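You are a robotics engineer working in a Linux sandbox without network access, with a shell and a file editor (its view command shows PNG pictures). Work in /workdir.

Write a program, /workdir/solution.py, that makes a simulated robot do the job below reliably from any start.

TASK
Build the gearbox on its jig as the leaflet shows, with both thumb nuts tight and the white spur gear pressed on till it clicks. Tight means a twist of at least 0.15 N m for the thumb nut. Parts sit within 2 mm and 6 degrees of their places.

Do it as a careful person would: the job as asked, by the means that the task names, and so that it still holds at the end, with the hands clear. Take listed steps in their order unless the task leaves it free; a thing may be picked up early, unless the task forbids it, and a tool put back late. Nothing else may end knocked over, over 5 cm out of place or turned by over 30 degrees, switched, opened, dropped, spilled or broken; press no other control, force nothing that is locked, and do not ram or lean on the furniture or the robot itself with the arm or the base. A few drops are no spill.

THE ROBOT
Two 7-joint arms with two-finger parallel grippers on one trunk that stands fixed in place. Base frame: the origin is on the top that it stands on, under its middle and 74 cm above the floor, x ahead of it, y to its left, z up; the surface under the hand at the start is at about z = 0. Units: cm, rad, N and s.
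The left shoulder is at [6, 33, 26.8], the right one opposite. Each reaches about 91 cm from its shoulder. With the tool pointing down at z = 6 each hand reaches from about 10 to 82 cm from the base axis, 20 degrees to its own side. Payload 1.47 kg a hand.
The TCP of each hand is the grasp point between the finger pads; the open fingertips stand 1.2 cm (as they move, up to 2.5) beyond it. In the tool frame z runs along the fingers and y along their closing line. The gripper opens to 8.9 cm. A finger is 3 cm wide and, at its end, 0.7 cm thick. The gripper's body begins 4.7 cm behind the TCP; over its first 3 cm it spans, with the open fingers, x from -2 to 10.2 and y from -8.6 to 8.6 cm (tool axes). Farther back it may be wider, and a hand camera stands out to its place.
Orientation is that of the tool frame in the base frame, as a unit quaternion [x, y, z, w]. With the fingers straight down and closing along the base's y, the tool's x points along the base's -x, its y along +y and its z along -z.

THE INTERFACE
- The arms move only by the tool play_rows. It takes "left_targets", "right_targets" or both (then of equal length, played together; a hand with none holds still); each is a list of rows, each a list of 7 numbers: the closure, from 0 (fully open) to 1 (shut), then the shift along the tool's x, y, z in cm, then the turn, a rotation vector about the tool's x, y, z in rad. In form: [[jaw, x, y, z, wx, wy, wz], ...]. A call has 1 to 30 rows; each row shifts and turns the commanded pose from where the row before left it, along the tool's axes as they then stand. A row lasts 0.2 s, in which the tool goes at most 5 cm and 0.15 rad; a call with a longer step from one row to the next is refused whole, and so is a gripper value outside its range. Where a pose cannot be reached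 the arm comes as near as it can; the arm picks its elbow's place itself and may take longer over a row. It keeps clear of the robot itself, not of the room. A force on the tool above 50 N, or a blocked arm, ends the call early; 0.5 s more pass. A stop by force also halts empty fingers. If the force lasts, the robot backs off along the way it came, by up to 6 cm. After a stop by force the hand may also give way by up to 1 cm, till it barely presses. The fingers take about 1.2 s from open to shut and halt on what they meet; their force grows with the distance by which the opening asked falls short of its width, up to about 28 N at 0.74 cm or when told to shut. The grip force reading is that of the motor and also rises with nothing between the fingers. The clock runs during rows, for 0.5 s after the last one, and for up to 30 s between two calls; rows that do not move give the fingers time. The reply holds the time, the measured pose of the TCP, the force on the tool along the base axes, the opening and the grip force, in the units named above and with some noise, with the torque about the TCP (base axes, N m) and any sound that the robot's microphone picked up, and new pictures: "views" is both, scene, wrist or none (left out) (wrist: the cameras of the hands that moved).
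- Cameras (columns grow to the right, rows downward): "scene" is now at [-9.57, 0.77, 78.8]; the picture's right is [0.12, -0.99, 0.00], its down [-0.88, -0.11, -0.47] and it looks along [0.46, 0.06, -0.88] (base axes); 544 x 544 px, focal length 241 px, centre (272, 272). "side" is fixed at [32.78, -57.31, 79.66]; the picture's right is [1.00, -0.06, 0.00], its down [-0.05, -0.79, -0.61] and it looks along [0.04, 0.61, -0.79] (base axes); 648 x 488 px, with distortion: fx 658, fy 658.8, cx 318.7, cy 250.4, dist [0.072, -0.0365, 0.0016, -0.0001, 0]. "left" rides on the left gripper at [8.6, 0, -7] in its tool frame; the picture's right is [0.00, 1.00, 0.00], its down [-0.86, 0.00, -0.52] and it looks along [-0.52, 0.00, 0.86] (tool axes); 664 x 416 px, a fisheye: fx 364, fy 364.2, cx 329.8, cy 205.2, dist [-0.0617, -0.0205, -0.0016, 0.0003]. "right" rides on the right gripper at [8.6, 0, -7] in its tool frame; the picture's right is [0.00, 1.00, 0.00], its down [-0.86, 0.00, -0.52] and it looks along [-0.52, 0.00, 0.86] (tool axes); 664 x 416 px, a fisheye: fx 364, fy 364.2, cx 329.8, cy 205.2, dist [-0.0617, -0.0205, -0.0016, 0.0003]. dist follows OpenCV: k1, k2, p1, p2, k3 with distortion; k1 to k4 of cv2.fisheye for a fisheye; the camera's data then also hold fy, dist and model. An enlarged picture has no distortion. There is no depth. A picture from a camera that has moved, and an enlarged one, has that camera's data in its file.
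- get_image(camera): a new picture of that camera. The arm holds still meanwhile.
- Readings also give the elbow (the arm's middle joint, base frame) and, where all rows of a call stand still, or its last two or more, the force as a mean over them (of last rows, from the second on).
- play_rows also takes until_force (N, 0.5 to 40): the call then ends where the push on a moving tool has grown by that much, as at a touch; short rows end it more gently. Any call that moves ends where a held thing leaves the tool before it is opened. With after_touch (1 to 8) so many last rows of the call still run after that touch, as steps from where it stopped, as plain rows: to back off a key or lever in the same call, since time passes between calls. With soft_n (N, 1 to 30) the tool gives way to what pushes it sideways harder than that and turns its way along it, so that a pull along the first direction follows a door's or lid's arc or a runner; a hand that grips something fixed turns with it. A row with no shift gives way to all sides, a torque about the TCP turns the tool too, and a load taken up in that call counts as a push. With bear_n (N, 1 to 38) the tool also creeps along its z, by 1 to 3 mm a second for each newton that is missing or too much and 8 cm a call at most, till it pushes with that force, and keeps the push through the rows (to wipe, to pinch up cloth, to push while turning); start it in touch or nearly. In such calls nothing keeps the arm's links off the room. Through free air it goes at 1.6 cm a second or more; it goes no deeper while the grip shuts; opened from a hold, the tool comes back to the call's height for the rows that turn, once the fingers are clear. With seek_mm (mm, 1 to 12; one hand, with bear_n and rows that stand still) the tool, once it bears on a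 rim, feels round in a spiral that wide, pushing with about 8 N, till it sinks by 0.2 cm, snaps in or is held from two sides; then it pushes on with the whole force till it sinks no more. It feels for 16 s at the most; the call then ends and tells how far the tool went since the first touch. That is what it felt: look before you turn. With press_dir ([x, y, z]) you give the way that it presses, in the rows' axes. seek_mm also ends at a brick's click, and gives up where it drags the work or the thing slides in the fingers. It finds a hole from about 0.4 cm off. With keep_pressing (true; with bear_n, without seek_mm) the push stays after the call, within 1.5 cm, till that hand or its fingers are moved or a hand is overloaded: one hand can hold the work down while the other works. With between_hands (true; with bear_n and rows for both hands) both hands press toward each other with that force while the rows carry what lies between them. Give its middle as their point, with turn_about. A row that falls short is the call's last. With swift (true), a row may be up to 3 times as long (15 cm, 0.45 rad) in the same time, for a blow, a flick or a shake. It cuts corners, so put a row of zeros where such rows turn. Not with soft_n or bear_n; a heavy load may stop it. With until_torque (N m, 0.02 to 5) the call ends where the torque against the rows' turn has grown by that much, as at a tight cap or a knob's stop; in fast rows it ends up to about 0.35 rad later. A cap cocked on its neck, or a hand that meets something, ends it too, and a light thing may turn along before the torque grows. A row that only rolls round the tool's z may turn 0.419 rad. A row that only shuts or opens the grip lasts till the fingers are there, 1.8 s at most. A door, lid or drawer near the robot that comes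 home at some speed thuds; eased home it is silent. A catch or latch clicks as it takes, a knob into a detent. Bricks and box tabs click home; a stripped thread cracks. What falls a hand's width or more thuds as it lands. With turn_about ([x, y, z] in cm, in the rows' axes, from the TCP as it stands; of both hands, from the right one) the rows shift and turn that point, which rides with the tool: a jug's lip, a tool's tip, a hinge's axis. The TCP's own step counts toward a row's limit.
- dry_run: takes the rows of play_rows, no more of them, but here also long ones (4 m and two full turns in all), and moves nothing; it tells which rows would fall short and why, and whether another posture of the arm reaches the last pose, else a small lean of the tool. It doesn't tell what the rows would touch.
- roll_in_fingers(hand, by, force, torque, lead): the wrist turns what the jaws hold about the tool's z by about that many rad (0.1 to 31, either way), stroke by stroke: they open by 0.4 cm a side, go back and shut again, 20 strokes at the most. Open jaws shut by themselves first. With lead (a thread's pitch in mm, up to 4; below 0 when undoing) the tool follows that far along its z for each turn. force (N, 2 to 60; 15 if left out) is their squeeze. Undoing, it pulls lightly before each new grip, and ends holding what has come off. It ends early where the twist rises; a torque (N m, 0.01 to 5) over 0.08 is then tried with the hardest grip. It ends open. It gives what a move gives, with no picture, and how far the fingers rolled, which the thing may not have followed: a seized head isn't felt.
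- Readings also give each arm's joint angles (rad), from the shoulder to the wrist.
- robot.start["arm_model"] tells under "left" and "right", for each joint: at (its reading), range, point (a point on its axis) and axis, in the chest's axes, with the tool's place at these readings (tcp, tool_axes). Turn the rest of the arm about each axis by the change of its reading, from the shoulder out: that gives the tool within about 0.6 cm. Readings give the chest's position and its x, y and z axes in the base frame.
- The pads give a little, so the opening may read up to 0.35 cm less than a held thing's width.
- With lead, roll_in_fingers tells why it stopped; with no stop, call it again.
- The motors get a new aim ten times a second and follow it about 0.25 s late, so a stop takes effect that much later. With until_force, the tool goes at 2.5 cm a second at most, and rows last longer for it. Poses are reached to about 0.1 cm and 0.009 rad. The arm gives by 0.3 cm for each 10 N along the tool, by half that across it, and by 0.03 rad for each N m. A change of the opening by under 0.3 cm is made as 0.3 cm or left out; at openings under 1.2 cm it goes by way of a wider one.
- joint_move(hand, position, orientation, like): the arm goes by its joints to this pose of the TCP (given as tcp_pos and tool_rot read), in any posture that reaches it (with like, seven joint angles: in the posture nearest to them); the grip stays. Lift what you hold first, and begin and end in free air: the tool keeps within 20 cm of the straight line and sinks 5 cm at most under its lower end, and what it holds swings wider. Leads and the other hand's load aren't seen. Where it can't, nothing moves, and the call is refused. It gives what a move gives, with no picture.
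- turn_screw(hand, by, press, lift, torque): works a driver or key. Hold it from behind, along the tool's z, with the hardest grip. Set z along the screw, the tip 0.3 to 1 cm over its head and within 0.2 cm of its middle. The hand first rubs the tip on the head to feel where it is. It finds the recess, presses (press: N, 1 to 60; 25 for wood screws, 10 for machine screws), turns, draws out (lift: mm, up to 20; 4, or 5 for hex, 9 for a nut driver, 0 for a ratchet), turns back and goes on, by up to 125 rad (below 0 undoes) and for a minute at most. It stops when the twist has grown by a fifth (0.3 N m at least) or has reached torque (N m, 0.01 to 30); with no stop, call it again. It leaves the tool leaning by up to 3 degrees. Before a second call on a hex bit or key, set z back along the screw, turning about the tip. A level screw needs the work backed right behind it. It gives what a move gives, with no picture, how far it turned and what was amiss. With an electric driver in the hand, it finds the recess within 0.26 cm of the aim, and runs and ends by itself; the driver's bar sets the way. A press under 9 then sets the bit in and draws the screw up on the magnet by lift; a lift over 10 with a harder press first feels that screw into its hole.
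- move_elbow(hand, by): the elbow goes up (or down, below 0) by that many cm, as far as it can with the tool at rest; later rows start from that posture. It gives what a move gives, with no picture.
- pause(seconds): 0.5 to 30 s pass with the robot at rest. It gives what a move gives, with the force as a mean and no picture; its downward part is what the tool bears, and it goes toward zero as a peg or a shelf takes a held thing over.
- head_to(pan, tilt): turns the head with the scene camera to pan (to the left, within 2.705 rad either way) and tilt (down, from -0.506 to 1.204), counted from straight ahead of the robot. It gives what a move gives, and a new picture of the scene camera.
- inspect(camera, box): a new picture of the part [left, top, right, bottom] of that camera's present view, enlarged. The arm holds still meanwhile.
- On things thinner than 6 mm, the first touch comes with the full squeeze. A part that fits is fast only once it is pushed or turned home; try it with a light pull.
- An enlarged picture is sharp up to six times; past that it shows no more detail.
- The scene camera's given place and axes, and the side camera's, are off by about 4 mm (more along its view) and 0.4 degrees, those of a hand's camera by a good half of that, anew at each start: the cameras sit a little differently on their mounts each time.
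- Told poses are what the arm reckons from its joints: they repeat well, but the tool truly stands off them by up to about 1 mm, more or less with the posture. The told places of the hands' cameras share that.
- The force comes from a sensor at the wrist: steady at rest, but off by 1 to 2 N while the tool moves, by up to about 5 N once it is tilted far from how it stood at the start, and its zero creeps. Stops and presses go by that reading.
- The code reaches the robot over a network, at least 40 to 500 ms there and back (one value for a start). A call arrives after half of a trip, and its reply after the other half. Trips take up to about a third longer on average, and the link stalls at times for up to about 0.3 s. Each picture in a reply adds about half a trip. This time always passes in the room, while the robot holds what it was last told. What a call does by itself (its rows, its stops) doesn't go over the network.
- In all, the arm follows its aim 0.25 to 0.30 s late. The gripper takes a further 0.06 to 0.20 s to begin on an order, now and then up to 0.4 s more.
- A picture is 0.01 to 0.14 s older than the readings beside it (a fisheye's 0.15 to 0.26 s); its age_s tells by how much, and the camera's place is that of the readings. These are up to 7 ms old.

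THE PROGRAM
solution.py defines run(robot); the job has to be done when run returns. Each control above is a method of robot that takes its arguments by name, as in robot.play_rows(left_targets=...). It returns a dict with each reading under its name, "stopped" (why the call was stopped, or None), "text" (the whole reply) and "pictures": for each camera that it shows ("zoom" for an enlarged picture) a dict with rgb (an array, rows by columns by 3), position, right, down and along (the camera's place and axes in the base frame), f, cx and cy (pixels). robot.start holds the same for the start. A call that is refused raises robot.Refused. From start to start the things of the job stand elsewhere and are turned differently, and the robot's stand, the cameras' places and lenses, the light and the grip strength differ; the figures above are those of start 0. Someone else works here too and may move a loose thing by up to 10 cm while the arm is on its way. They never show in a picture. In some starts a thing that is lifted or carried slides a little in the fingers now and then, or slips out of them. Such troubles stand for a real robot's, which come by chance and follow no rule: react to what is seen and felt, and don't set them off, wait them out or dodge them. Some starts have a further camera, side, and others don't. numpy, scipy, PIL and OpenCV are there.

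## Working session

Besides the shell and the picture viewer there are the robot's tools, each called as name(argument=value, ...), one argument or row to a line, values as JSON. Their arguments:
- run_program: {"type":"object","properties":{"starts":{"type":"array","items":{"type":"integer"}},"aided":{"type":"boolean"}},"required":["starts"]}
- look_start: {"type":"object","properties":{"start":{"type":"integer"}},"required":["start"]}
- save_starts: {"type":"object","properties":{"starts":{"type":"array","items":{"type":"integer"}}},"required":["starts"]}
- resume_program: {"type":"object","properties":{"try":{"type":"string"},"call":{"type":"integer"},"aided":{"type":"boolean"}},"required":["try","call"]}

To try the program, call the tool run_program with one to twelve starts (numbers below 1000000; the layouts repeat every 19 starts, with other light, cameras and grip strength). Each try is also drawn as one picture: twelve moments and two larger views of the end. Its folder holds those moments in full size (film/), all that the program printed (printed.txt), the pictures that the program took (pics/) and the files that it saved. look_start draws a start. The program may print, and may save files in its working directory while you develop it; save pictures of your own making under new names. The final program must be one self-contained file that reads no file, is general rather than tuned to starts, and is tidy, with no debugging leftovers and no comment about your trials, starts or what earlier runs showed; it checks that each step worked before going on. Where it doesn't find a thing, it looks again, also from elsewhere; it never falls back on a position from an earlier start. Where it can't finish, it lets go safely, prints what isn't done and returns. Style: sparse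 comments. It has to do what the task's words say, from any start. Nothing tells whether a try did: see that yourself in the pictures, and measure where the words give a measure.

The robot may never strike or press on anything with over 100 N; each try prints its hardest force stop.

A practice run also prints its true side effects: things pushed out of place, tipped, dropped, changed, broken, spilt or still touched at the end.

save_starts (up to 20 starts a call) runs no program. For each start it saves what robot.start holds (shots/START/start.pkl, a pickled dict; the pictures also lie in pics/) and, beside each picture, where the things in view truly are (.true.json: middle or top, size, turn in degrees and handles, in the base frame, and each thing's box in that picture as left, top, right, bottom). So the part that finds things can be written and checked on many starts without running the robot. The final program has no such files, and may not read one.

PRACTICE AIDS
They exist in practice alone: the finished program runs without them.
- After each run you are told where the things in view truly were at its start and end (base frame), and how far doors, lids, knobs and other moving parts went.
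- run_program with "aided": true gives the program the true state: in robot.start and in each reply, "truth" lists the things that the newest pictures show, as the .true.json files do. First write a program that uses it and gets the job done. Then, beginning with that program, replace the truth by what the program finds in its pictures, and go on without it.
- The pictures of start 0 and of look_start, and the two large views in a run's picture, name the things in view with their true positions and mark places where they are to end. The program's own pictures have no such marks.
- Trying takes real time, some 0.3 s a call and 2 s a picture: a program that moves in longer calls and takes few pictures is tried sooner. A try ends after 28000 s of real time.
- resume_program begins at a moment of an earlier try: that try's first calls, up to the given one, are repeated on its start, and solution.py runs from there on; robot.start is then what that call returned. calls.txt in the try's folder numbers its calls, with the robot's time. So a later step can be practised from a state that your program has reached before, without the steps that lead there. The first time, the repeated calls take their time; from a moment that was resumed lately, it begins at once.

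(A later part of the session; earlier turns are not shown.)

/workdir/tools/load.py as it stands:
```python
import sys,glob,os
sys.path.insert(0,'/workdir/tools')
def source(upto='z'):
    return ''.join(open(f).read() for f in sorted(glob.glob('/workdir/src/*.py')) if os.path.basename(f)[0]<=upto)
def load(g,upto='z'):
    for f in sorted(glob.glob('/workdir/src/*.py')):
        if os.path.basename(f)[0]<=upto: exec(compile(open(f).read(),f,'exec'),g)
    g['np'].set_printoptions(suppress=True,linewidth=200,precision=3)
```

```bash
cd /workdir; wc -l src/*; cat src/h_plan.py
```

```text
    64 src/a_head.py
   117 src/b_kin.py
    71 src/c_solid.py
   222 src/d_parts.py
   376 src/e_vision.py
   293 src/f_arm.py
   133 src/g_bench.py
   176 src/h_plan.py
   611 src/i_job.py
  2063 total


# ---------------------------------------------------------------- planning grasps

# Where a part can be held: radius, height on its axis, and how far the fingertips reach past that point.
# It goes into the gearbox by the first hold; the second serves to turn it upright.
HOLDS = {BEARING: [(1.1, 0.5, 0.32)], NUT: [(0.98, 0.75, 0.45)], PLATE: [(2.2, 0.55, 0.3)],
         OUTPUT: [(0.4, 3.6, 0.5), (2.69, 1.2, 0.5)], IDLER: [(0.4, 3.6, 0.5), (2.69, 2.2, 0.5)],
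         INPUT: [(0.4, 4.1, 0.8), (1.19, 2.2, 0.5)], SPUR: [(0.85, 1.15, 0.4), (2.36, 0.3, 0.25)]}
# How far above its seat a part first meets the gearbox, and how far above it the fingers can let go.
ENTRY = {BEARING: 0.5, OUTPUT: 0.6, IDLER: 0.9, INPUT: 0.9, PLATE: 2.3, NUT: 1.2, SPUR: 1.1}
LET_GO = {BEARING: 0.4, OUTPUT: 0, IDLER: 0, INPUT: 0, PLATE: 0, NUT: 0.6, SPUR: 0.1}
OVER_GEARBOX = 9.4


def spare(balls, p, R, solids):
    """The room round some balls in the tool frame, for one tool pose or an array of them."""
    return (distance(balls[:, :3] @ R.swapaxes(-1, -2) + p[..., None, :], solids) - balls[:, 3]).min(-1)


def above(arm, hand, p, R, least=0.0):
    """The first place straight above a pose at which the hand counts as being in free air."""
    wide = hand + np.outer(np.maximum(1.0, 0.3 * hand[:, 3]) + 0.15, [0, 0, 0, 1])
    up = max(least, TRAVEL_HEIGHT + 0.2 - ((hand[:, :3] @ R.T + p)[:, 2] - hand[:, 3]).min()) + np.arange(0, 16.0)
    free = spare(wide, p + up[:, None] * Z, R, arm.world.solids()) > 0
    return p + up[free.argmax()] * Z


def spins(kind):
    return rot(np.arange(0, 2 * PI, PI / 12 if kind.round else PI)[:, None] * Z)


def grip_pose(kind, hold, along, pitch, shift, reach):
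    """Where the tool is when it holds a part, in the part's axes."""
    radius, height, _ = HOLDS[kind][hold]
    tool = facing(np.array(0.0 if kind.round else PI / 2)) @ rot(pitch * Y)
    return np.array([0, along, height]) + tool @ [shift, 0, reach - fingertip(2 * radius)], tool


def seatings(held, hold, seat, solids, slack=0.0):
    """Tool poses that put a held part on its seat with the hand clear, as (cost, p, R)."""
    kind, width = held.kind, 2 * HOLDS[held.kind][hold][0]
    if hold or tilt_of(-held.axis) > (0.14 if kind is SPUR else 0.9):
        return []
    R = seat.R @ spins(kind) @ held.R.T
    p = seat.p - R @ held.p
    balls = np.r_[hand_balls(width), hand_balls(width + 0.9)]
    room = spare(balls, p + (LET_GO[kind] + slack) * Z, R, solids)
    sideways = spare(balls, p + (LET_GO[kind] + 0.7) * Z, R, solids)
    return [(0.8 * max(0.5 - s, 0), *pose) for r, s, *pose in zip(room, sideways, p, R) if r > -0.04]


def in_the_way(bench, seat):
    """Loose parts that keep a part or the hand from a seat."""
    held = Thing(seat.kind, np.zeros(3)).relative(*grip_pose(seat.kind, 0, 0, 0, 0, HOLDS[seat.kind][0][2]))
    return bench.over(seat.shifted(-0.5 * Z), 0.3) + [t for t in bench.parts() if not seatings(held, 0, seat, grown(t.solids(), 0.4))]


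def plan_seating(arm, held, hold, seat, start=None, but=None, slack=0.0):
    hand = np.r_[hand_balls(2 * HOLDS[held.kind][hold][0]), held.balls()]
    options = [(cost, above(arm, hand, p, R, OVER_GEARBOX - seat.p[2]), R, [(p, R)])
               for cost, p, R in seatings(held, hold, seat, arm.world.clutter(seat.p, 16, but, 0.4), slack)]
    return arm.choose(options, hand, start)


def settings(held, hold):
    """Attitudes in which a held part can be set down on the bench, as (cost, tool axes, tool place over the spot)."""
    kind, balls = held.kind, hand_balls(2 * HOLDS[held.kind][hold][0] + 0.4)
    upright = held.R.T if kind not in (BEARING, NUT) or held.axis[2] < 0 else rot(PI * X) @ held.R.T
    for lean in np.arange(0, 2.7, 0.13):
        for sign in (1, -1):
            R = rot(sign * lean * upright[:, 1]) @ upright
            p = kind.depth(R @ held.R) * Z - R @ held.middle
            if R[2, 2] < -0.35 and spare(balls, p, R, BENCH) > 0.1:
                return lean, p, R
    return None


def grips(kind):
    """Ways to take a part, as (cost, hold, place along it, pitch, shift along the tool's x, reach, opening)."""
    for hold, (radius, _, reach) in enumerate(HOLDS[kind]):
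        for along in (0,) if kind.round else (0, -1.8, 1.8, -3.6, 3.6):
            for pitch in np.array([0, 0.2, 0.4, 0.6, 0.8, 1.05, 1.3, 1.6, 1.9] if kind.round else [0, 0.2, 0.4]):
                for sign in (1, -1) if pitch else (1,):
                    for shift in (0, -0.8, 0.8) if kind.round else (0,):
                        for less in (0, 0.25) if reach > 0.35 else (0,):
                            for gap in (1.4, 0.7):
                                cost = (2 * hold + 0.1 * abs(along) + 1.2 * pitch + 0.45 * abs(shift) + 1.6 * less
                                        + 0.5 * (1.4 - gap))
                                yield cost, hold, along, sign * pitch, shift, reach - less, 2 * radius + gap


class Grasp:
    """The hand comes in along its fingers from `near`. After a long way in, it also leaves that way."""

    def __init__(self, hold, opening, direct, p, R, back=2.5):
        self.hold, self.opening, self.direct, self.p, self.R, self.back = hold, opening, direct, p, R, back
        self.near = p - back * R[:, 2]
        self.exit = self.near + Z if back > 2.5 else p + 3 * Z

    def moved(self, p, R):
        return Grasp(self.hold, self.opening, self.direct, p, R, self.back)

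    def room(self, kind, solids):
        way = np.r_[np.linspace(self.p, self.near, int(self.back + 0.5)), np.linspace(self.p + Z, self.exit, 3),
                    [self.near + 2 * Z, self.near + 5 * Z, self.exit + 3 * Z]]
        return spare(grasp_balls(kind, self.hold, self.opening), way, self.R, solids).min()


def grasp_balls(kind, hold, opening):
    return np.r_[hand_balls(opening), hand_balls(2 * HOLDS[kind][hold][0] + 0.2)]


def plan_grasp(arm, thing, seat, failed=(), seen_from=None):
    """The best grasp of a part that is to go on its seat, or without a seat to be set down, as (cost, posture, grasp)."""
    kind, bench = thing.kind, arm.world
    clutter = bench.clutter(thing.middle, kind.size + 16, thing)
    at_seat = seat and bench.clutter(seat.p, 16, thing, 0.4)
    best, upright = (np.inf, None, None), thing.R @ spins(kind)
    for cost, hold, along, pitch, shift, reach, opening in sorted(grips(kind)):
        if cost + 0.3 > best[0]:
            break
        tcp, tool = grip_pose(kind, hold, along, pitch, shift, reach)
        R, p, radius = upright @ tool, thing.p + upright @ tcp, HOLDS[kind][hold][0]
        balls, wider = grasp_balls(kind, hold, opening), kind.solids[kind.solids[:, 3] > radius + 0.01]
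        usable = (R[:, 2, 2] < -0.35) & (spare(balls, p, R, clutter) > 0.04)
        if (not usable.any() or spare(balls, tcp, tool, kind.solids) < -0.02
                or spare(hand_balls(2 * radius), tcp, tool, wider) < 0.1):
            continue
        held = Thing(kind, np.zeros(3)).relative(tcp, tool)
        direct = seat is not None and bool(seatings(held, hold, seat, at_seat))
        if not direct:
            setting = settings(held, hold)
            if setting is None or setting[0] > max(tilt_of(thing.axis) - 0.4, 0.3):
                continue
            cost += 2.5 * (seat is not None) + 2 * setting[0]
        options, hand = [], hand_balls(opening)
        for k in np.nonzero(usable)[0] if cost + 0.3 < best[0] else ():
            extra = 0.7 * tilt_of(-R[k][:, 2]) ** 2 + 2 * abs(R[k][2, 1]) ** 2
            extra += sum(2 * np.exp(-norm(rotvec(f.R.T @ R[k])) ** 2 / 0.3) for f in failed if norm(f.p - p[k]) < 3)
            ways = (Grasp(hold, opening, direct, p[k], R[k], back) for back in (2.5, 6) if cost + extra < best[0])
            grasp = next((g for g in ways if g.room(kind, clutter) > 0.04), None)
            if grasp is not None:
                extra += 2.5 * max(0.7 - grasp.moved(p[k] + 0.6 * Z, R[k]).room(kind, clutter), 0) + 0.1 * (grasp.back - 2.5)
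                high = above(arm, hand, grasp.near, R[k])
                if seen_from is not None:
                    extra += max(0, 0.45 - norm(unit(high + R[k] @ CAMERA_PLACE - thing.middle) - unit(seen_from - thing.middle)))
                if cost + extra < best[0]:
                    options.append((cost + extra, high, R[k], [(grasp.near, R[k]), (p[k], R[k])], grasp))
        total, q, option = arm.choose(options, hand)
        if total < best[0]:
            best = total, q, option[4]
    return best


def plan_drag(arm, thing, length=4.5):
    """How the tips of the shut fingers can draw a part toward more room, as (cost, posture, option)."""
    clutter, hand, balls = arm.world.clutter(thing.middle, 24, thing), hand_balls(0), thing.balls()
    beside, tips = clutter[clutter[:, 2] > -10], hand[hand[:, 2] > fingertip(0) - 0.5]
    top = np.r_[thing.middle[:2], (balls[:, 2] + balls[:, 3]).max()]
    leans = (rot(np.array([0.4, 0.7, 0.9, 1.0, 1.1])[:, None] * Y)[:, None] @ spins(NUT)).reshape(-1, 3, 3)
    options = []
    for a in np.arange(48) * PI / 24:
        pull = length * heading(a)
        room = distance(thing.middle + pull, beside)
        if room < distance(thing.middle, beside) + 1 or spare(balls, np.linspace(0.3 * pull, pull, 4), np.eye(3), beside).min() < 0:
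            continue
        for R in facing(a + PI) @ leans:
            corner = min(tips[:, :3] @ R.T - tips[:, 3:] * Z, key=lambda c: c[2])
            p = top - 0.15 * heading(a) - corner
            if spare(hand, p, R, clutter) > 0.2:
                clear = spare(hand, p + np.linspace(0, 1.3, 6)[:, None] * pull + np.array([0, 0.6])[:, None, None] * Z, R, clutter).min()
                high = above(arm, hand, p + pull, R)
                if min(clear, spare(hand, np.linspace(p + pull, high, 6), R, clutter).min()) > 0.2:
                    options.append((max(6 - room, 0) + 5 * max(0.8 - clear, 0) + 1 + R[2, 2], high, R, [(p + pull, R), (p, R)]))
    return arm.choose(options, hand)
```

```bash
cd /workdir; cat src/f_arm.py; cat tools/plan.py; cat tools/starts.py; ls shots | tr '\n' ' '
```

```text
# ---------------------------------------------------------------- moving an arm

FULL_OPENING = 8.88
CAMERA_PLACE = np.array([8.58, 0, -7.0])
CAMERA_AXES = frame(np.array([-0.517, 0, 0.856]), Y)
TRAVEL_HEIGHT = 6.8
JOINT_WEIGHT = np.array([1, 1.2, 0.7, 0.8, 0.5, 0.5, 0.25])


class NoWay(Trouble):
    """An arm cannot get into a posture."""


class Lost(Trouble):
    """The held part has left the fingers."""

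    def __init__(self, thing):
        super().__init__('the %s slipped out' % thing.kind.name)
        self.thing = thing


def centred(held, height):
    """A part in the tool frame, once the fingers have closed on it at some height on its axis."""
    R = frame(held.axis * [1, 0, 1], held.R[:, 0] if held.kind.round else held.R[:, 0] * Y)
    return Thing(held.kind, (held.p + height * held.axis) * [1, 0, 1] - height * R[:, 2], R)


class Arm:
    def __init__(self, robot, side, world):
        self.robot, self.side, self.world = robot, side, world
        self.kin = Kinematics(robot.start['arm_model'][side], np.array(robot.start['chest position']))
        self.lens = robot.start['pictures'][side]
        self.mount = np.zeros(6)
        self.jig = self.held = self.taken = self.hold = None
        self.stowed = False
        self.refused, self.trail = [], []
        self.random = np.random.default_rng(1)
        self.read(robot.start)
        self.jaw = float(np.clip(1 - self.opening / FULL_OPENING, 0, 1))
        self.resync()
        self.parked = np.array([0, -0.9, 0, 1.45, 0, 2.0, 0])
        owner = np.r_[self.kin.owner, [7] * len(hand_balls(0))]
        self.pairs = np.nonzero((owner[:, None] + 3 <= owner) & (owner > 4))

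    def read(self, reply):
        self.reply = reply
        self.p = np.array(reply[self.side + '_tcp_pos'])
        self.R = Rotation.from_quat(reply[self.side + '_tool_rot']).as_matrix()
        self.q = np.array(reply[self.side + '_joint angles'])
        self.force = np.array(reply[self.side + '_contact_force'])
        self.opening = reply[self.side + '_grip_width']

    def resync(self):
        self.aim, self.aim_R = self.p.copy(), self.R.copy()

    def hand(self, opening=None):
        balls = hand_balls(self.opening if opening is None else opening)
        return balls if self.held is None else np.r_[balls, self.held.balls()]

    def balls(self):
        return self.kin.body(self.q, self.hand())

    def kept_clear(self):
        """The balls that the other arm must avoid. Only one arm works at a time; the other one is parked first."""
        return self.kin.body(self.parked if self.stowed else self.q, hand_balls(FULL_OPENING))

    def clearance(self, Q, hand, solids, hand_too=True):
        """How much room each posture has to spare. In free air the hand needs more than at work."""
        C, r = self.kin.body(Q, hand)
        links, base = len(self.kin.owner), int((self.kin.owner < 2).sum())
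        end = len(r) if hand_too else links
        margin = np.where(np.arange(len(r)) < links, 1.3, np.maximum(1.0, 0.3 * r))
        room = (distance(C[:, base:end], solids) - (r + margin)[base:end]).min(1)
        if hand_too:
            room = np.minimum(room, (C[:, links:, 2] - r[links:]).min(1) - TRAVEL_HEIGHT)
        i, j = self.pairs
        room = np.minimum(room, (norm(C[:, i] - C[:, j]) - r[i] - r[j]).min(1) - 1.1)
        other, ro = self.other.kept_clear()
        other, ro = other[ro > 1.4], ro[ro > 1.4]
        apart = np.sqrt(np.maximum(dot(C, C)[:, base:, None] + dot(other, other) - 2 * C[:, base:] @ other.T, 0))
        return np.minimum(room, (apart - ro - r[base:, None]).min((1, 2)) - (1.8 if hand_too else 1.0))

    def posture(self, p, R, hand, solids, then=(), start=None):
        """The cost and the best posture at a pose in free air, from which the poses in `then` can be reached too."""
        start = self.q if start is None else start
        near, arrives = self.kin.follow(start[None], p, R)
        Q = np.r_[near[arrives & (near[:, 5] > 0.15)], self.kin.postures(p, R)]
        cost = (0.5 * norm((Q - start) * JOINT_WEIGHT) + 0.2 * Q[:, 2] ** 2 + 0.12 * Q[:, 4] ** 2
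                + 3 * np.maximum(0.35 - self.kin.room(Q), 0) + 3 * np.maximum(0.35 - Q[:, 5], 0))
        for q in self.refused:
            cost += 6 * np.exp(-norm(Q - q) ** 2 / 0.3)
        order = np.argsort(cost)
        for some in (order[:12:2], order[12::3]):
            if not len(some):
                continue
            room, low = self.clearance(Q[some], hand, solids), Q[some]
            for pose in then:
                low, arrives = self.kin.follow(low, *pose)
                room = np.minimum(room, np.where(arrives, self.clearance(low, hand, solids, False), -9))
            total = np.where(room > 0, cost[some] + 0.25 * np.maximum(2 - room, 0), np.inf)
            if np.isfinite(total.min()):
                return total.min(), Q[some][total.argmin()]
        return np.inf, None

    def route(self, goal, direct=True):
        """Postures between which the joints can go straight, ending at the goal; none if no way is found."""
        hand, solids = self.hand(), self.world.solids()
        least = min(0, *self.clearance(np.array([self.q, goal]), hand, solids)) - 0.1

        def free(a, b):
            n = int(norm((a - b) * JOINT_WEIGHT) / 0.035) + 3
            return all(self.clearance(Q, hand, solids).min() >= least for Q in (np.linspace(a, b, 6), np.linspace(a, b, n)))

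        if direct and free(self.q, goal):
            return [goal]
        ends = []
        for q in (self.q, goal):
            p, R = self.kin.pose(q)
            raised = [self.kin.follow(q[None], p + up * Z, R) for up in (3, 8, 16, 26)]
            ends.append([[q]] + [[q, r[0]] for r, arrives in raised if arrives[0] and free(q, r[0])])
        ends[0] += [[self.q] + self.trail[:k] for k in range(1, len(self.trail) + 1)]
        for n in range(400):
            for tree in ends:
                branch = tree[self.random.integers(len(tree))]
                toward = self.parked if n % 3 == 0 else (self.q + goal) / 2
                q = branch[-1] + self.random.random() * (toward - branch[-1]) + self.random.normal(0, 0.1 + n / 500, 7)
                if n and self.kin.room(q) > 0.1 and free(branch[-1], q):
                    tree.append(branch + [q])
            pairs = [(a, b) for a in ends[0] for b in ends[1] if n == 0 or a is ends[0][-1] or b is ends[1][-1]]
            paths = [a + b[::-1] for a, b in pairs if len(a + b) > 2]
            paths.sort(key=lambda path: norm(np.diff(path, axis=0) * JOINT_WEIGHT).sum())
            for path in paths[:25 if n == 0 else 2]:
                if all(free(a, b) for a, b in zip(path, path[1:])):
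                    return path[1:]
        return []

    def hop(self, goal, splits=4):
        """Goes straight by the joints, in shorter moves where a long one won't do. False if the arm does not get there."""
        p, R = self.kin.pose(goal)
        way = self.kin.pose(np.linspace(self.q, goal, 9))[0]
        if (norm(way - np.linspace(way[0], way[-1], 9)).max() < 10 and way[:, 2].min() > min(way[0, 2], p[2]) - 3
                and self.q[1] - goal[1] < 0.35):
            with suppress(self.robot.Refused):
                reply = self.robot.joint_move(hand=self.side, position=p.tolist(), like=goal.tolist(),
                                              orientation=Rotation.from_matrix(R).as_quat().tolist())
                self.aim, self.aim_R, self.trail = p, R, [self.q] + self.trail[:4]
                self.after(reply)
                if reply['stopped']:
                    raise Trouble('the %s arm was stopped: %s' % (self.side, reply['stopped']))
                return np.abs(self.q - goal).max() < 0.5
        return splits > 0 and self.hop((self.q + goal) / 2, splits - 1) and self.hop(goal, splits - 1)

    def travel(self, goal):
        for direct in (True, False, False):
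            path = self.route(goal, direct)
            if not path:
                break
            if all(self.hop(q) for q in path):
                return
        self.refused.append(goal)
        raise NoWay('no free way for the %s arm' % self.side)

    def park(self):
        if norm(self.q - self.parked) > 0.2:
            self.travel(self.parked)

    def after(self, reply):
        self.read(reply)
        if reply['stopped'] or 'out of reach' in reply['text']:
            self.aim = self.p.copy()
            if 'lies on the row' not in reply['text']:
                self.resync()
        if self.held is not None and self.jaw == 1:
            if reply['stopped']:
                self.read(self.robot.pause(seconds=0.6))
            if self.opening < 2 * HOLDS[self.held.kind][self.hold][0] - 0.55:
                raise Lost(self.held.carried(self.p, self.R))

    def rows_to(self, stages, R):
        """Rows that go straight from place to place, each stage at its own pace, and turn to R in the first."""
        rows, at, axes = [], self.aim, self.aim_R
        for p, step in stages:
            turn = rotvec(axes.T @ R)
            n = int(max(norm(p - at) / step, norm(turn) / 0.1)) + 1
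            rows += [[self.jaw, *((p - at) @ axes @ rot(turn * k / n) / n).tolist(), *(turn / n).tolist()] for k in range(n)]
            at, axes = p, R
        return rows

    def play(self, rows, **options):
        for first in range(0, len(rows), 30):
            reply = self.robot.play_rows(**{self.side + '_targets': rows[first:first + 30]}, **options)
            for row in rows[first:first + 30]:
                self.aim, self.aim_R = self.aim + self.aim_R @ row[1:4], self.aim_R @ rot(row[4:])
            self.after(reply)
            if reply['stopped']:
                break
        return reply

    def line(self, p, R=None, step=3.0, **options):
        return self.play(self.rows_to([(p, step)], self.aim_R if R is None else R), **options)

    def rise(self, least=0.0):
        self.line(above(self, self.hand(), self.aim, self.aim_R, least), step=1.5)

    def grip(self, opening):
        jaw = float(np.clip(1 - opening / FULL_OPENING, 0, 1))
        if jaw != self.jaw:
            self.jaw = jaw
            self.play(self.still(1))

    def release(self):
        self.held = None
        self.grip(self.opening + 1.0)

    def bear(self, force):
        """Pushes down for a while, giving way sideways, and eases off again."""
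        reply = self.push(force, self.still(12), soft_n=2)
        self.push(1.5, self.still(6))
        return reply

    def still(self, n):
        return [[self.jaw, 0, 0, 0, 0, 0, 0]] * n

    def push(self, force, rows, **options):
        reply = self.play(rows, bear_n=force, press_dir=(-Z @ self.aim_R).tolist(), **options)
        self.resync()
        return reply

    def jiggle(self, held, angle):
        """Twists a held part to and fro about its axis under a light push."""
        rows = [[self.jaw, 0, 0, 0, *(s * angle / 3 * held.axis).tolist()] for s in [0] * 3 + [1] * 3 + [-1] * 6 + [1] * 3 + [0] * 3]
        self.push(4, rows, soft_n=2, turn_about=held.middle.tolist())

    def roll(self, angle, torque, lead):
        reply = self.robot.roll_in_fingers(hand=self.side, by=angle, force=15, torque=torque, lead=lead)
        self.read(reply)
        self.resync()
        self.jaw = 1 - self.opening / FULL_OPENING
        return reply

    def camera(self, p, R):
        return p + R @ (CAMERA_PLACE + self.mount[:3]), R @ rot(self.mount[3:]) @ CAMERA_AXES

    def look(self, point, half):
        """An enlarged picture round a point, from where the hand is."""
        eye, axes = self.camera(self.p, self.R)
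        v = (point - eye) @ axes + 1e-6
        ring = unit(v) + np.tan(np.arcsin(min(half / norm(v), 0.8))) * heading(np.arange(8) * PI / 4) @ frame(v, X).T
        angle = np.arctan2(norm(ring[:, :2]), ring[:, 2])
        angle *= 1 + sum(k * angle ** (2 * i + 2) for i, k in enumerate(self.lens['dist']))
        uv = self.lens['f'] * angle[:, None] * unit(ring[:, :2]) + [self.lens['cx'], self.lens['cy']]
        size = np.array(self.lens['rgb'].shape[1::-1])
        box = np.r_[np.clip(uv.min(0), 0, size - 60), np.clip(uv.max(0), 60, size)]
        picture = self.robot.inspect(camera=self.side, box=[int(b) for b in box])['pictures']['zoom']
        view = View(picture, self)
        (own, radii), (other, other_radii) = self.balls(), self.other.balls()
        keep = (norm(own - view.eye) > 6) & ((radii > 4.5) | (radii < 1.6)) & (np.arange(len(radii)) < len(self.kin.owner) + len(hand_balls(0)))
        view.blockers = np.r_[own[keep], other], np.r_[radii[keep], other_radii]
        return view

    def choose(self, options, hand, start=None, enough=5):
        """The cheapest of the options (cost, p, R, later poses), as (cost, posture, option)."""
        solids, best = self.world.solids(), (np.inf, None, None)
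        now = self.R if start is None else self.kin.pose(start)[1]
        margin = hand[:, 3] + np.maximum(1.0, 0.3 * hand[:, 3])
        for option in sorted(options, key=lambda o: o[0] + 0.1 * norm(o[2][:, 0] - now[:, 0])):
            extra, p, R, then = option[:4]
            if enough <= 0 or extra > best[0]:
                break
            if (distance(hand[:, :3] @ R.T + p, solids) < margin).any():
                continue
            cost, q = self.posture(p, R, hand, solids, then, start)
            enough -= q is not None
            if cost + extra < best[0]:
                best = (cost + extra, q, option)
        return best

    def vantage(self, point, reach=19.0, unlike=()):
        """A posture from which the camera sees a point, from another side than the places in `unlike`."""
        solids, options = self.world.solids(), []
        blockers = [np.concatenate(v) for v in zip(self.other.kept_clear(), (b[:8] for b in self.balls()))]
        for a in np.arange(24) * PI / 12:
            for lean, slant, far, cost in [(0, 0.55, 1, 0), (0, 0.35, 1.1, 0.15), (0, 0.8, 1.1, 0.3), (0.35, 0.8, 1.15, 0.6),
                                           (-0.4, 0.3, 1.3, 0.6), (0, 0.5, 1.45, 0.7), (0.6, 0.85, 1.5, 1.0), (-0.9, 0.25, 1.6, 1.2)]:
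                eye = point + far * reach * (np.cos(slant) * Z + np.sin(slant) * heading(a))
                R = facing(a) @ rot(-lean * Y)
                cost += sum(3 * max(0, 0.55 - norm(unit(eye - point) - unit(e - point))) for e in unlike)
                sight = point + unit(eye - point) * 4 + np.array([[0, 0, 0], [1.5, 0, 0], [-1.5, 0, 0], [0, 1.5, 0], [0, -1.5, 0]])
                cost += 4 * (hidden(sight, eye, solids) | behind_balls(sight, eye, *blockers)).mean()
                options.append((cost, eye - R @ CAMERA_PLACE, R, ()))
        return self.choose(options, self.hand())
import sys,os,time,pickle; sys.path.insert(0,'/workdir/tools')
from load import load; load(globals())
from starts import truth,start
NAMES={'gearbox bearing':BEARING,'output gear':OUTPUT,'idler gear':IDLER,'input gear':INPUT,'top plate':PLATE,'thumb nut':NUT,'spur gear':SPUR,'gear block':BLOCK,'bearing board':BOARD}
class R_:
    Refused=KeyError
def setup(i):
    r=R_(); r.start=start(i); job=Job(r); b=job.bench
    J=pickle.load(open('/workdir/dev/jigs.pkl','rb'))
    b.set_out(Thing(JIG,[*J[i%19],0])); b.unseen[:]=False
    b.leaflets=[Thing(LEAFLET,b.jig.p+[21,y,0]) for y in (0,-64)]
    for a in job.arms:
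        a.q=a.parked.copy(); a.p,a.R=a.kin.pose(a.q); a.stowed=True; a.jig=b.jig
    for o in truth(i):
        k=NAMES.get(o['name'])
        if k and norm(np.array(o['centre'])-b.jig.p)<50:
            R=rot((np.radians(o['yaw'])+PI/2)*Z); t=Thing(k,np.array(o['centre'])-R@k.middle,R,2.0); t.tilt=o['tilt']
            if k in (BLOCK,BOARD): t.p[2]=0
            t.p[2]=max(t.p[2],0)
            if all(norm(t.middle-u.middle)>0.5 for u in b.leads[k]): b.leads[k].append(t)
    job.arm=job.arms[0]
    return job
import json,glob,pickle
def truth(i):
    d={}
    for c in ['scene','side','left','right']:
        try: t=json.load(open(f'/workdir/shots/{i}/pics/000_{c}.true.json'))
        except Exception as e: continue
        for o in t['things']:
            d[json.dumps({k:v for k,v in o.items() if k!='box'})]=1
    return [json.loads(k) for k in sorted(d)]
def start(i): return pickle.load(open(f'/workdir/shots/{i}/start.pkl','rb'))
0 1 10 11 12 13 14 15 16 17 18 2 3 4 5 6 7 8 9 
```

```bash
cd /workdir; cat src/i_job.py | head -330
```

```text
# ---------------------------------------------------------------- the job

STEPS = ([(BEARING, y, 2.4) for y in POCKETS]
         + [(OUTPUT, POCKETS[0], 2.5), (IDLER, POCKETS[1], 2.5), (INPUT, POCKETS[2], 2.5), (PLATE, 0.0, 5.4)]
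         + [(BEARING, y, 5.8) for y in POCKETS] + [(NUT, y, 6.3) for y in POSTS] + [(SPUR, POCKETS[2], 6.6)])
NUT_TORQUE, NUT_LEAD = 0.2, 1.0
# The score from which a part counts as seen on its seat, and from how high up it can still be brought home.
SEATED = {BEARING: 0.45, OUTPUT: 0.4, IDLER: 0.4, INPUT: 0.4, PLATE: 0.45, NUT: 0.4, SPUR: 0.4}
NEARLY_HOME = {BEARING: 0.55, OUTPUT: 0.25, IDLER: 0.25, INPUT: 0.25, PLATE: 0.3, NUT: 1.1, SPUR: 1.0}


class NotFound(Trouble):
    """A part is nowhere to be seen."""


def describe(step):
    kind, y, z = step
    place = dict(zip(POCKETS + POSTS, ('output', 'idler', 'input', 'right', 'left')))[y]
    return '%s %s bearing' % ('lower' if z < 4 else 'upper', place) if kind is BEARING else (place + ' ') * (kind is NUT) + kind.name


def likely_depth(seen, taken, height, ray):
    """A shift along the line of sight: a held part tends to stay where it was taken, or else to slide down."""
    slid = seen.p + height * seen.axis - taken.p - height * taken.axis
    plain = norm(np.cross(slid, ray))
    trust = (np.array([0.04, 0.04, 0.06]) + plain * np.array([0.5, 0.5, 2])) ** -2
    return -ray * (trust @ (slid * ray)) / (trust @ ray ** 2 + (0.3 if seen.kind is INPUT else 0.12) ** -2)


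def grounded(thing, ray):
    """Slides a part along the line of sight toward the bench or the board that it seems to rest on."""
    for level in (0, BOARD_SHOULDERS) if thing.kind is BEARING and abs(thing.axis[2]) > 0.999 else (0,):
        sunk = level + thing.kind.depth(thing.R) - thing.middle[2]
        if sunk > -0.3 and (sunk < 0.3 or not level):
            return thing.shifted(max(0.6 * sunk, sunk - 0.12) * ray / ray[2])
    return thing


class Job:
    def __init__(self, robot):
        self.robot, self.bench = robot, Bench()
        self.arms = [Arm(robot, side, self.bench) for side in ('left', 'right')]
        self.arms[0].other, self.arms[1].other = self.arms[::-1]
        self.arm = self.last_view = self.begun = None
        self.scene_error = np.zeros(3)
        self.failed, self.awkward, self.mends = [], [], 0

    # ---- getting to know the bench

    def stow(self):
        """Lifts both arms out of the way without their going any farther out than they are."""
        middles, radii = (np.concatenate(v) for v in zip(*(a.kin.body(q, a.hand()) for a in self.arms for q in (a.q, a.parked))))
        ends = (middles + radii[:, None]).max(0) + 1.4
        self.bench.room = [wall(ends * Y, -Y), wall(ends * X, -X), block([80, 0, 0], [55, 200, min(a.p[2] for a in self.arms) - 3.5])]
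        for arm in sorted(self.arms, key=lambda a: -abs(a.p[1])):
            arm.park()
            arm.stowed = True

    def scene(self, box=None):
        reply = self.robot.get_image(camera='scene') if box is None else self.robot.inspect(camera='scene', box=box)
        view = View(next(iter(reply['pictures'].values())))
        view.eye += self.scene_error
        middles, radii = (np.concatenate(v) for v in zip(*(a.balls() for a in self.arms)))
        view.blockers = middles, radii - 0.5
        return view

    def find_jig(self):
        for pan in (None, 0.0, 0.6, -0.6):
            if pan is not None:
                self.robot.head_to(pan=pan, tilt=1.1)
            wide = self.scene()
            found = scout(JIG, overhead([wide], [0, -70], [75, 70], 4), MAST)
            if found and found[0].score > 0.62:
                jig = found[0].shifted(found[0].p[2] / (found[0].middle - wide.eye)[2] * (wide.eye - found[0].middle))
                self.bench.set_out(jig)
                self.find_leaflets(wide)
                return
        raise Trouble('the jig was not found')

    def find_leaflets(self, wide):
        """The gearbox's leaflet stands behind the jig, and that of the next job to its right."""
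        self.bench.leaflets = []
        for y in (0, -64):
            start = Thing(LEAFLET, self.bench.jig.p * [1, 1, 0] + [22, y, 0])
            leaflet = climb(start, [wide], [3, 7, 0, 0, 0, 0.08], [2.5, 2.5, 2, 1.5, 1.2, 1, 0.8, 0.6, 0.5, 0.5], tries=400)
            self.bench.leaflets += [leaflet.shifted(-X)] if leaflet.score > 0.4 else [start.shifted([-5, s, 0]) for s in (-10, 10)]

    def use(self, arm):
        """Makes an arm the working one. The first time, it learns its camera's place by turning it over the jig."""
        arm.other.park()
        self.arm = arm
        if arm.jig is not None:
            return arm
        jig, bench = self.bench.jig, self.bench
        arm.grip(FULL_OPENING)
        options = [(0.3 * k, jig.p + (12 + 4 * k) * Z + 3 * k * unit((jig.p - arm.kin.shoulder) * [1, 1, 0]), facing(a), ())
                   for k in range(3) for a in np.arange(8) * PI / 4]
        q = arm.choose(options, arm.hand())[1]
        if q is None:
            raise Trouble('the %s arm cannot get over the jig' % arm.side)
        views = []
        for roll in np.array([-2.3, -0.77, 0.77, 2.3]) * (1 if arm.q[6] < 0 else -1):
            turned = np.r_[q[:6], roll]
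            if arm.clearance(turned[None], arm.hand(), bench.solids())[0] > 0:
                arm.travel(turned)
                views.append(arm.look(jig.p + 2.9 * Z, 9.5))
        cover = solids_of(bench.built)
        ways = [refine(jig.shifted(0, a * Z), views, cover, [0.5, 0.5, 0, 0, 0, 0.03]) for a in (0, PI)]
        jig = settle(max(ways, key=lambda t: t.score), views, [1, 1, 0, 0.003, 0.003, 0.1], cover,
                     reaches=(0.4, 0.25, 0.15, 0.1, 0.07, 0.05, 0.04, 0.04), calibrate=arm)
        if jig.score < 0.25:
            raise Trouble('the %s camera does not make out the jig' % arm.side)
        arm.jig = jig
        if arm.other.jig is None:
            bench.jig = jig
        return arm

    def survey(self, any_way_up=True):
        """Looks the whole work area over with the head camera, in enlarged pieces."""
        bench = self.bench
        for arm in self.arms:
            arm.park()
        wide = self.scene()
        self.find_leaflets(wide)
        low, high = bench.spots.min(0), bench.spots.max(0)
        size, views = (high - low) / 3, [wide]
        for i, j in np.ndindex(3, 3):
            corners = low + size * (np.array([[0, 0, 0], [0, 1, 0], [1, 0, 0], [1, 1, 0]]) + [i, j, 0])
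            uv = wide.project(corners)
            box = np.r_[np.clip(uv.min(0) - 3, 0, wide.size - 40), np.clip(uv.max(0) + 3, 40, wide.size)]
            views.append(self.scene([int(b) for b in box]))
        seen = refine(bench.jig, [overhead(views, bench.jig.p - 16, bench.jig.p + 16, 16)], NOTHING, [0.5, 0.5, 0, 0, 0, 0])
        if not bench.built:
            self.scene_error += bench.jig.p - seen.p
            for view in views:
                view.eye += bench.jig.p - seen.p
        bench.unseen[:] = True
        bench.absorb(overhead(views, low, high, 16), any_way_up)

    def by_nearness(self, point):
        return sorted(self.arms, key=lambda a: abs(norm((a.kin.shoulder - point)[:2]) - 40) + 12 * (a is not self.arm))

    def visit(self, point, reach, arms=None, unlike=()):
        """Brings a hand camera to where it sees a place. False if neither can get there."""
        for limit in (4, np.inf):
            for arm in arms or self.by_nearness(point):
                cost, q, _ = arm.vantage(point, reach, unlike)
                if cost < limit:
                    with suppress(NoWay):
                        self.use(arm).travel(q)
                        return True
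        return False

    def glance(self, point, any_way_up=True):
        if self.visit(point, 29):
            self.bench.absorb(overhead([self.arm.look(point, 15)], point - 17, point + 17, 16), any_way_up)

    def sweep(self, kinds, any_way_up=True, where=None):
        """Looks with the hand cameras where the head camera did not see, as long as one of the kinds is missing."""
        bench = self.bench
        where = (bench.spots[:, 0] > 3) & (norm(bench.spots - bench.jig.p) < 38) if where is None else where
        while (bench.unseen & where).any() and set(kinds) & set(bench.missing()):
            spots = bench.spots[bench.unseen & where]
            likely = np.exp(-norm(spots - bench.jig.p) / 15)
            point = spots[((norm(spots[:, None] - spots) < 9) @ likely).argmax()]
            self.glance(point, any_way_up)
            bench.unseen &= norm(bench.spots - point) > 4.5

    def find(self, kind):
        """A lead to a loose part, looked for ever more thoroughly."""
        bench = self.bench

        def uncover():
            if kind is not SPUR:
                with suppress(NotFound):
                    self.set_aside(self.find(SPUR))
                    self.survey()

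        def everywhere():
            bench.unseen[:] = True
            self.sweep([kind], where=True)

        for search in (None, self.survey, lambda: self.sweep([kind]), uncover, everywhere):
            if search:
                search()
            leads = [t for t in bench.leads[kind] if t.score > SURELY[kind]]
            if leads:
                return max(leads, key=lambda t: min(t.score, SURELY[kind] + 0.25) - 0.002 * norm(t.p - bench.jig.p))
            for lead in bench.leads[kind][:6 if search is everywhere else 2 if search else 0]:
                thing = self.examine(lead)
                if thing:
                    return thing
        bench.mistaken = []
        raise NotFound('no loose %s was found' % kind.name)

    def examine(self, lead, arms=None, tries=2):
        """The part as a hand camera finds it near a lead, or None."""
        bench, kind = self.bench, lead.kind
        eyes, thing = [], lead
        while len(eyes) < tries and self.visit(lead.middle, 19 if kind.round else 23, arms, eyes):
            view = self.arm.look(lead.middle, kind.size + 2.3)
            eyes.append(view.eye)
            thing = locate(thing.shifted((lead.middle - thing.middle) / 2), view, 2.2, (0, bench.support(lead.middle, 3)), bench.cover())
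            if thing.score > CLOSE[kind] and bench.plausible(thing):
                bench.forget(lead)
                self.last_view = view
                return bench.remember(grounded(thing.levelled(), thing.middle - view.eye))
            if thing.score < CLOSE[kind] - 0.15:
                break
        bench.forget(lead)
        if lead.score < SURELY[kind] + 0.1:
            bench.mistaken.append(lead)
        return None

    def make_sure(self, thing):
        """Examines the doubtful leads next to a thing, so that only real parts count as being in the way."""
        for _ in range(5):
            doubtful = [t for t in self.bench.loose() if t is not thing and t.kind in CLOSE and t.score <= SURELY[t.kind]
                        and distance(thing.middle, t.solids()) < thing.kind.size + 3]
            if doubtful:
                self.examine(doubtful[0], tries=1)

    # ---- taking parts

    def seat(self, arm, step):
        kind, y, z = step
        jig = arm.jig or self.bench.jig
        return Thing(kind, jig.p + jig.R @ [0, y, z], jig.R)

    def best_grasp(self, thing, step, seen_from=None):
        """The arm to take a part with, its posture above it and the grasp."""
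        best = np.inf, None, None, None
        for arm in self.by_nearness(thing.middle):
            extra = 0.4 * (arm is not self.arm) + 0.2 * (arm.jig is None)
            if extra + 0.8 < best[0]:
                seat = step and self.seat(arm, step)
                cost, q, grasp = plan_grasp(arm, thing, seat, self.failed, seen_from)
                if q is not None and grasp.direct:
                    cost += 0.5 * min(plan_seating(arm, thing.relative(grasp.p, grasp.R), 0, seat, q, thing)[0], 8)
                if cost + extra < best[0]:
                    best = cost + extra, arm, q, grasp
        return best[1:]

    def take(self, lead, step):
        """Picks up the part at a lead and lifts it into free air."""
        bench, kind = self.bench, lead.kind
        self.make_sure(lead)
        arm = self.best_grasp(lead, step)[0]
        thing = self.examine(lead, arm and [arm, arm.other])
        if thing is None:
            self.glance(lead.middle)
            raise Trouble('the %s is not where it was' % kind.name)
        for other in bench.over(thing, -0.1) if step else ():
            if other.middle[2] > thing.middle[2]:
                self.set_aside(other)
                return self.take(thing, step)
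        views = [self.last_view]
        for _ in range(3):
            arm, q, grasp = self.best_grasp(thing, step, views[0].eye if len(views) == 1 else None)
            if arm is None:
                for other in sorted(bench.parts(thing), key=lambda t: norm(t.middle - thing.middle))[:step is not None]:
                    if distance(thing.middle, other.solids()) < kind.size + 3:
                        self.set_aside(other)
                        return self.take(thing, step)
                thing.score = SURELY[kind] + 0.01
                if any(norm(place - thing.middle) < 1.5 for place in self.awkward):
                    self.drag(thing)
                self.awkward.append(thing.middle)
                raise Trouble('the %s could not be grasped where it lay' % kind.name)
            self.use(arm).grip(grasp.opening)
            arm.travel(q)
            views.append(arm.look(thing.middle, kind.size + 1.5))
            seen = thing
            if hidden(thing.balls()[:, :3], views[-1].eye, solids_of(bench.built)).mean() < 0.5:
                seen = sharpen(thing, [views[0], views[-1]], bench.cover()).levelled()
                if seen.score < CLOSE[kind] - 0.14:
                    raise Trouble('the %s is no longer there' % kind.name)
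                seen = grounded(seen, seen.middle - views[-1].eye)
            swing = rot(np.cross(thing.axis, seen.axis)) if kind.round else seen.R @ thing.R.T
            grasp = grasp.moved(seen.middle + swing @ (grasp.p - thing.middle), swing @ grasp.R)
            bench.forget(thing)
            thing = bench.remember(seen)
            if norm(rotvec(swing)) < 0.25 and grasp.room(kind, bench.clutter(thing.middle, kind.size + 14, thing)) > -0.05:
                return self.close_on(arm, thing, grasp)
        raise Trouble('no steady view of the %s' % kind.name)

    def close_on(self, arm, thing, grasp):
        kind, high, high_R = thing.kind, arm.aim.copy(), arm.aim_R.copy()
        radius, height, _ = HOLDS[kind][grasp.hold]
        rows = arm.rows_to([(grasp.near, 0.5), (grasp.p - 2.4 * grasp.R[:, 2], 0.5), (grasp.p, 0.15)], grasp.R)
        arm.play(rows, until_force=4.5)
        if norm(arm.p - grasp.p) < (0.15 if arm.reply['stopped'] else 0.35):
            arm.grip(0)
            if abs(arm.opening - 2 * radius + 0.1) < 0.3:
                arm.held = arm.taken = centred(thing.relative(arm.p, arm.R), height)
                arm.hold = grasp.hold
                self.bench.forget(thing)
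                out = thing.axis if tilt_of(thing.axis) < 0.8 and kind is INPUT else Z
                if not arm.play(arm.rows_to([(arm.aim + out, 0.2), (grasp.exit + out - Z, 0.5)], arm.aim_R), until_force=12)['stopped']:
                    arm.rise()
                    return arm
                arm.line(grasp.p, step=0.3, until_force=5)
                arm.held = None
            arm.grip(grasp.opening)
        self.failed.append(grasp)
        arm.line(grasp.near, step=1)
        arm.line(high, high_R)
        self.glance(thing.middle)
        raise Trouble('the grasp of the %s failed' % kind.name)

    def drag(self, thing):
        """Draws a part out of a tight place with the fingertips on its top."""
        for arm in self.by_nearness(thing.middle):
            _, q, option = plan_drag(arm, thing)
            if q is not None:
                (end, R), (start, _) = option[3]
                self.use(arm).grip(0)
                arm.travel(q)
                arm.play(arm.rows_to([(end + 0.6 * Z, 0.5), (start + 0.6 * Z, 0.3), (start - 0.4 * Z, 0.1)], R), until_force=4)
                if norm(arm.p - start) < 0.5:
                    arm.push(5, arm.still(4) + arm.rows_to([(arm.aim + end - start, 0.25)], R))
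                arm.line(end + 0.6 * Z, step=0.5)
                arm.rise()
                self.bench.forget(thing)
                return self.glance(thing.middle + end - start)

    def check_hold(self, arm, half=None):
        """Sees how the part sits in the fingers. Returns the picture."""
```

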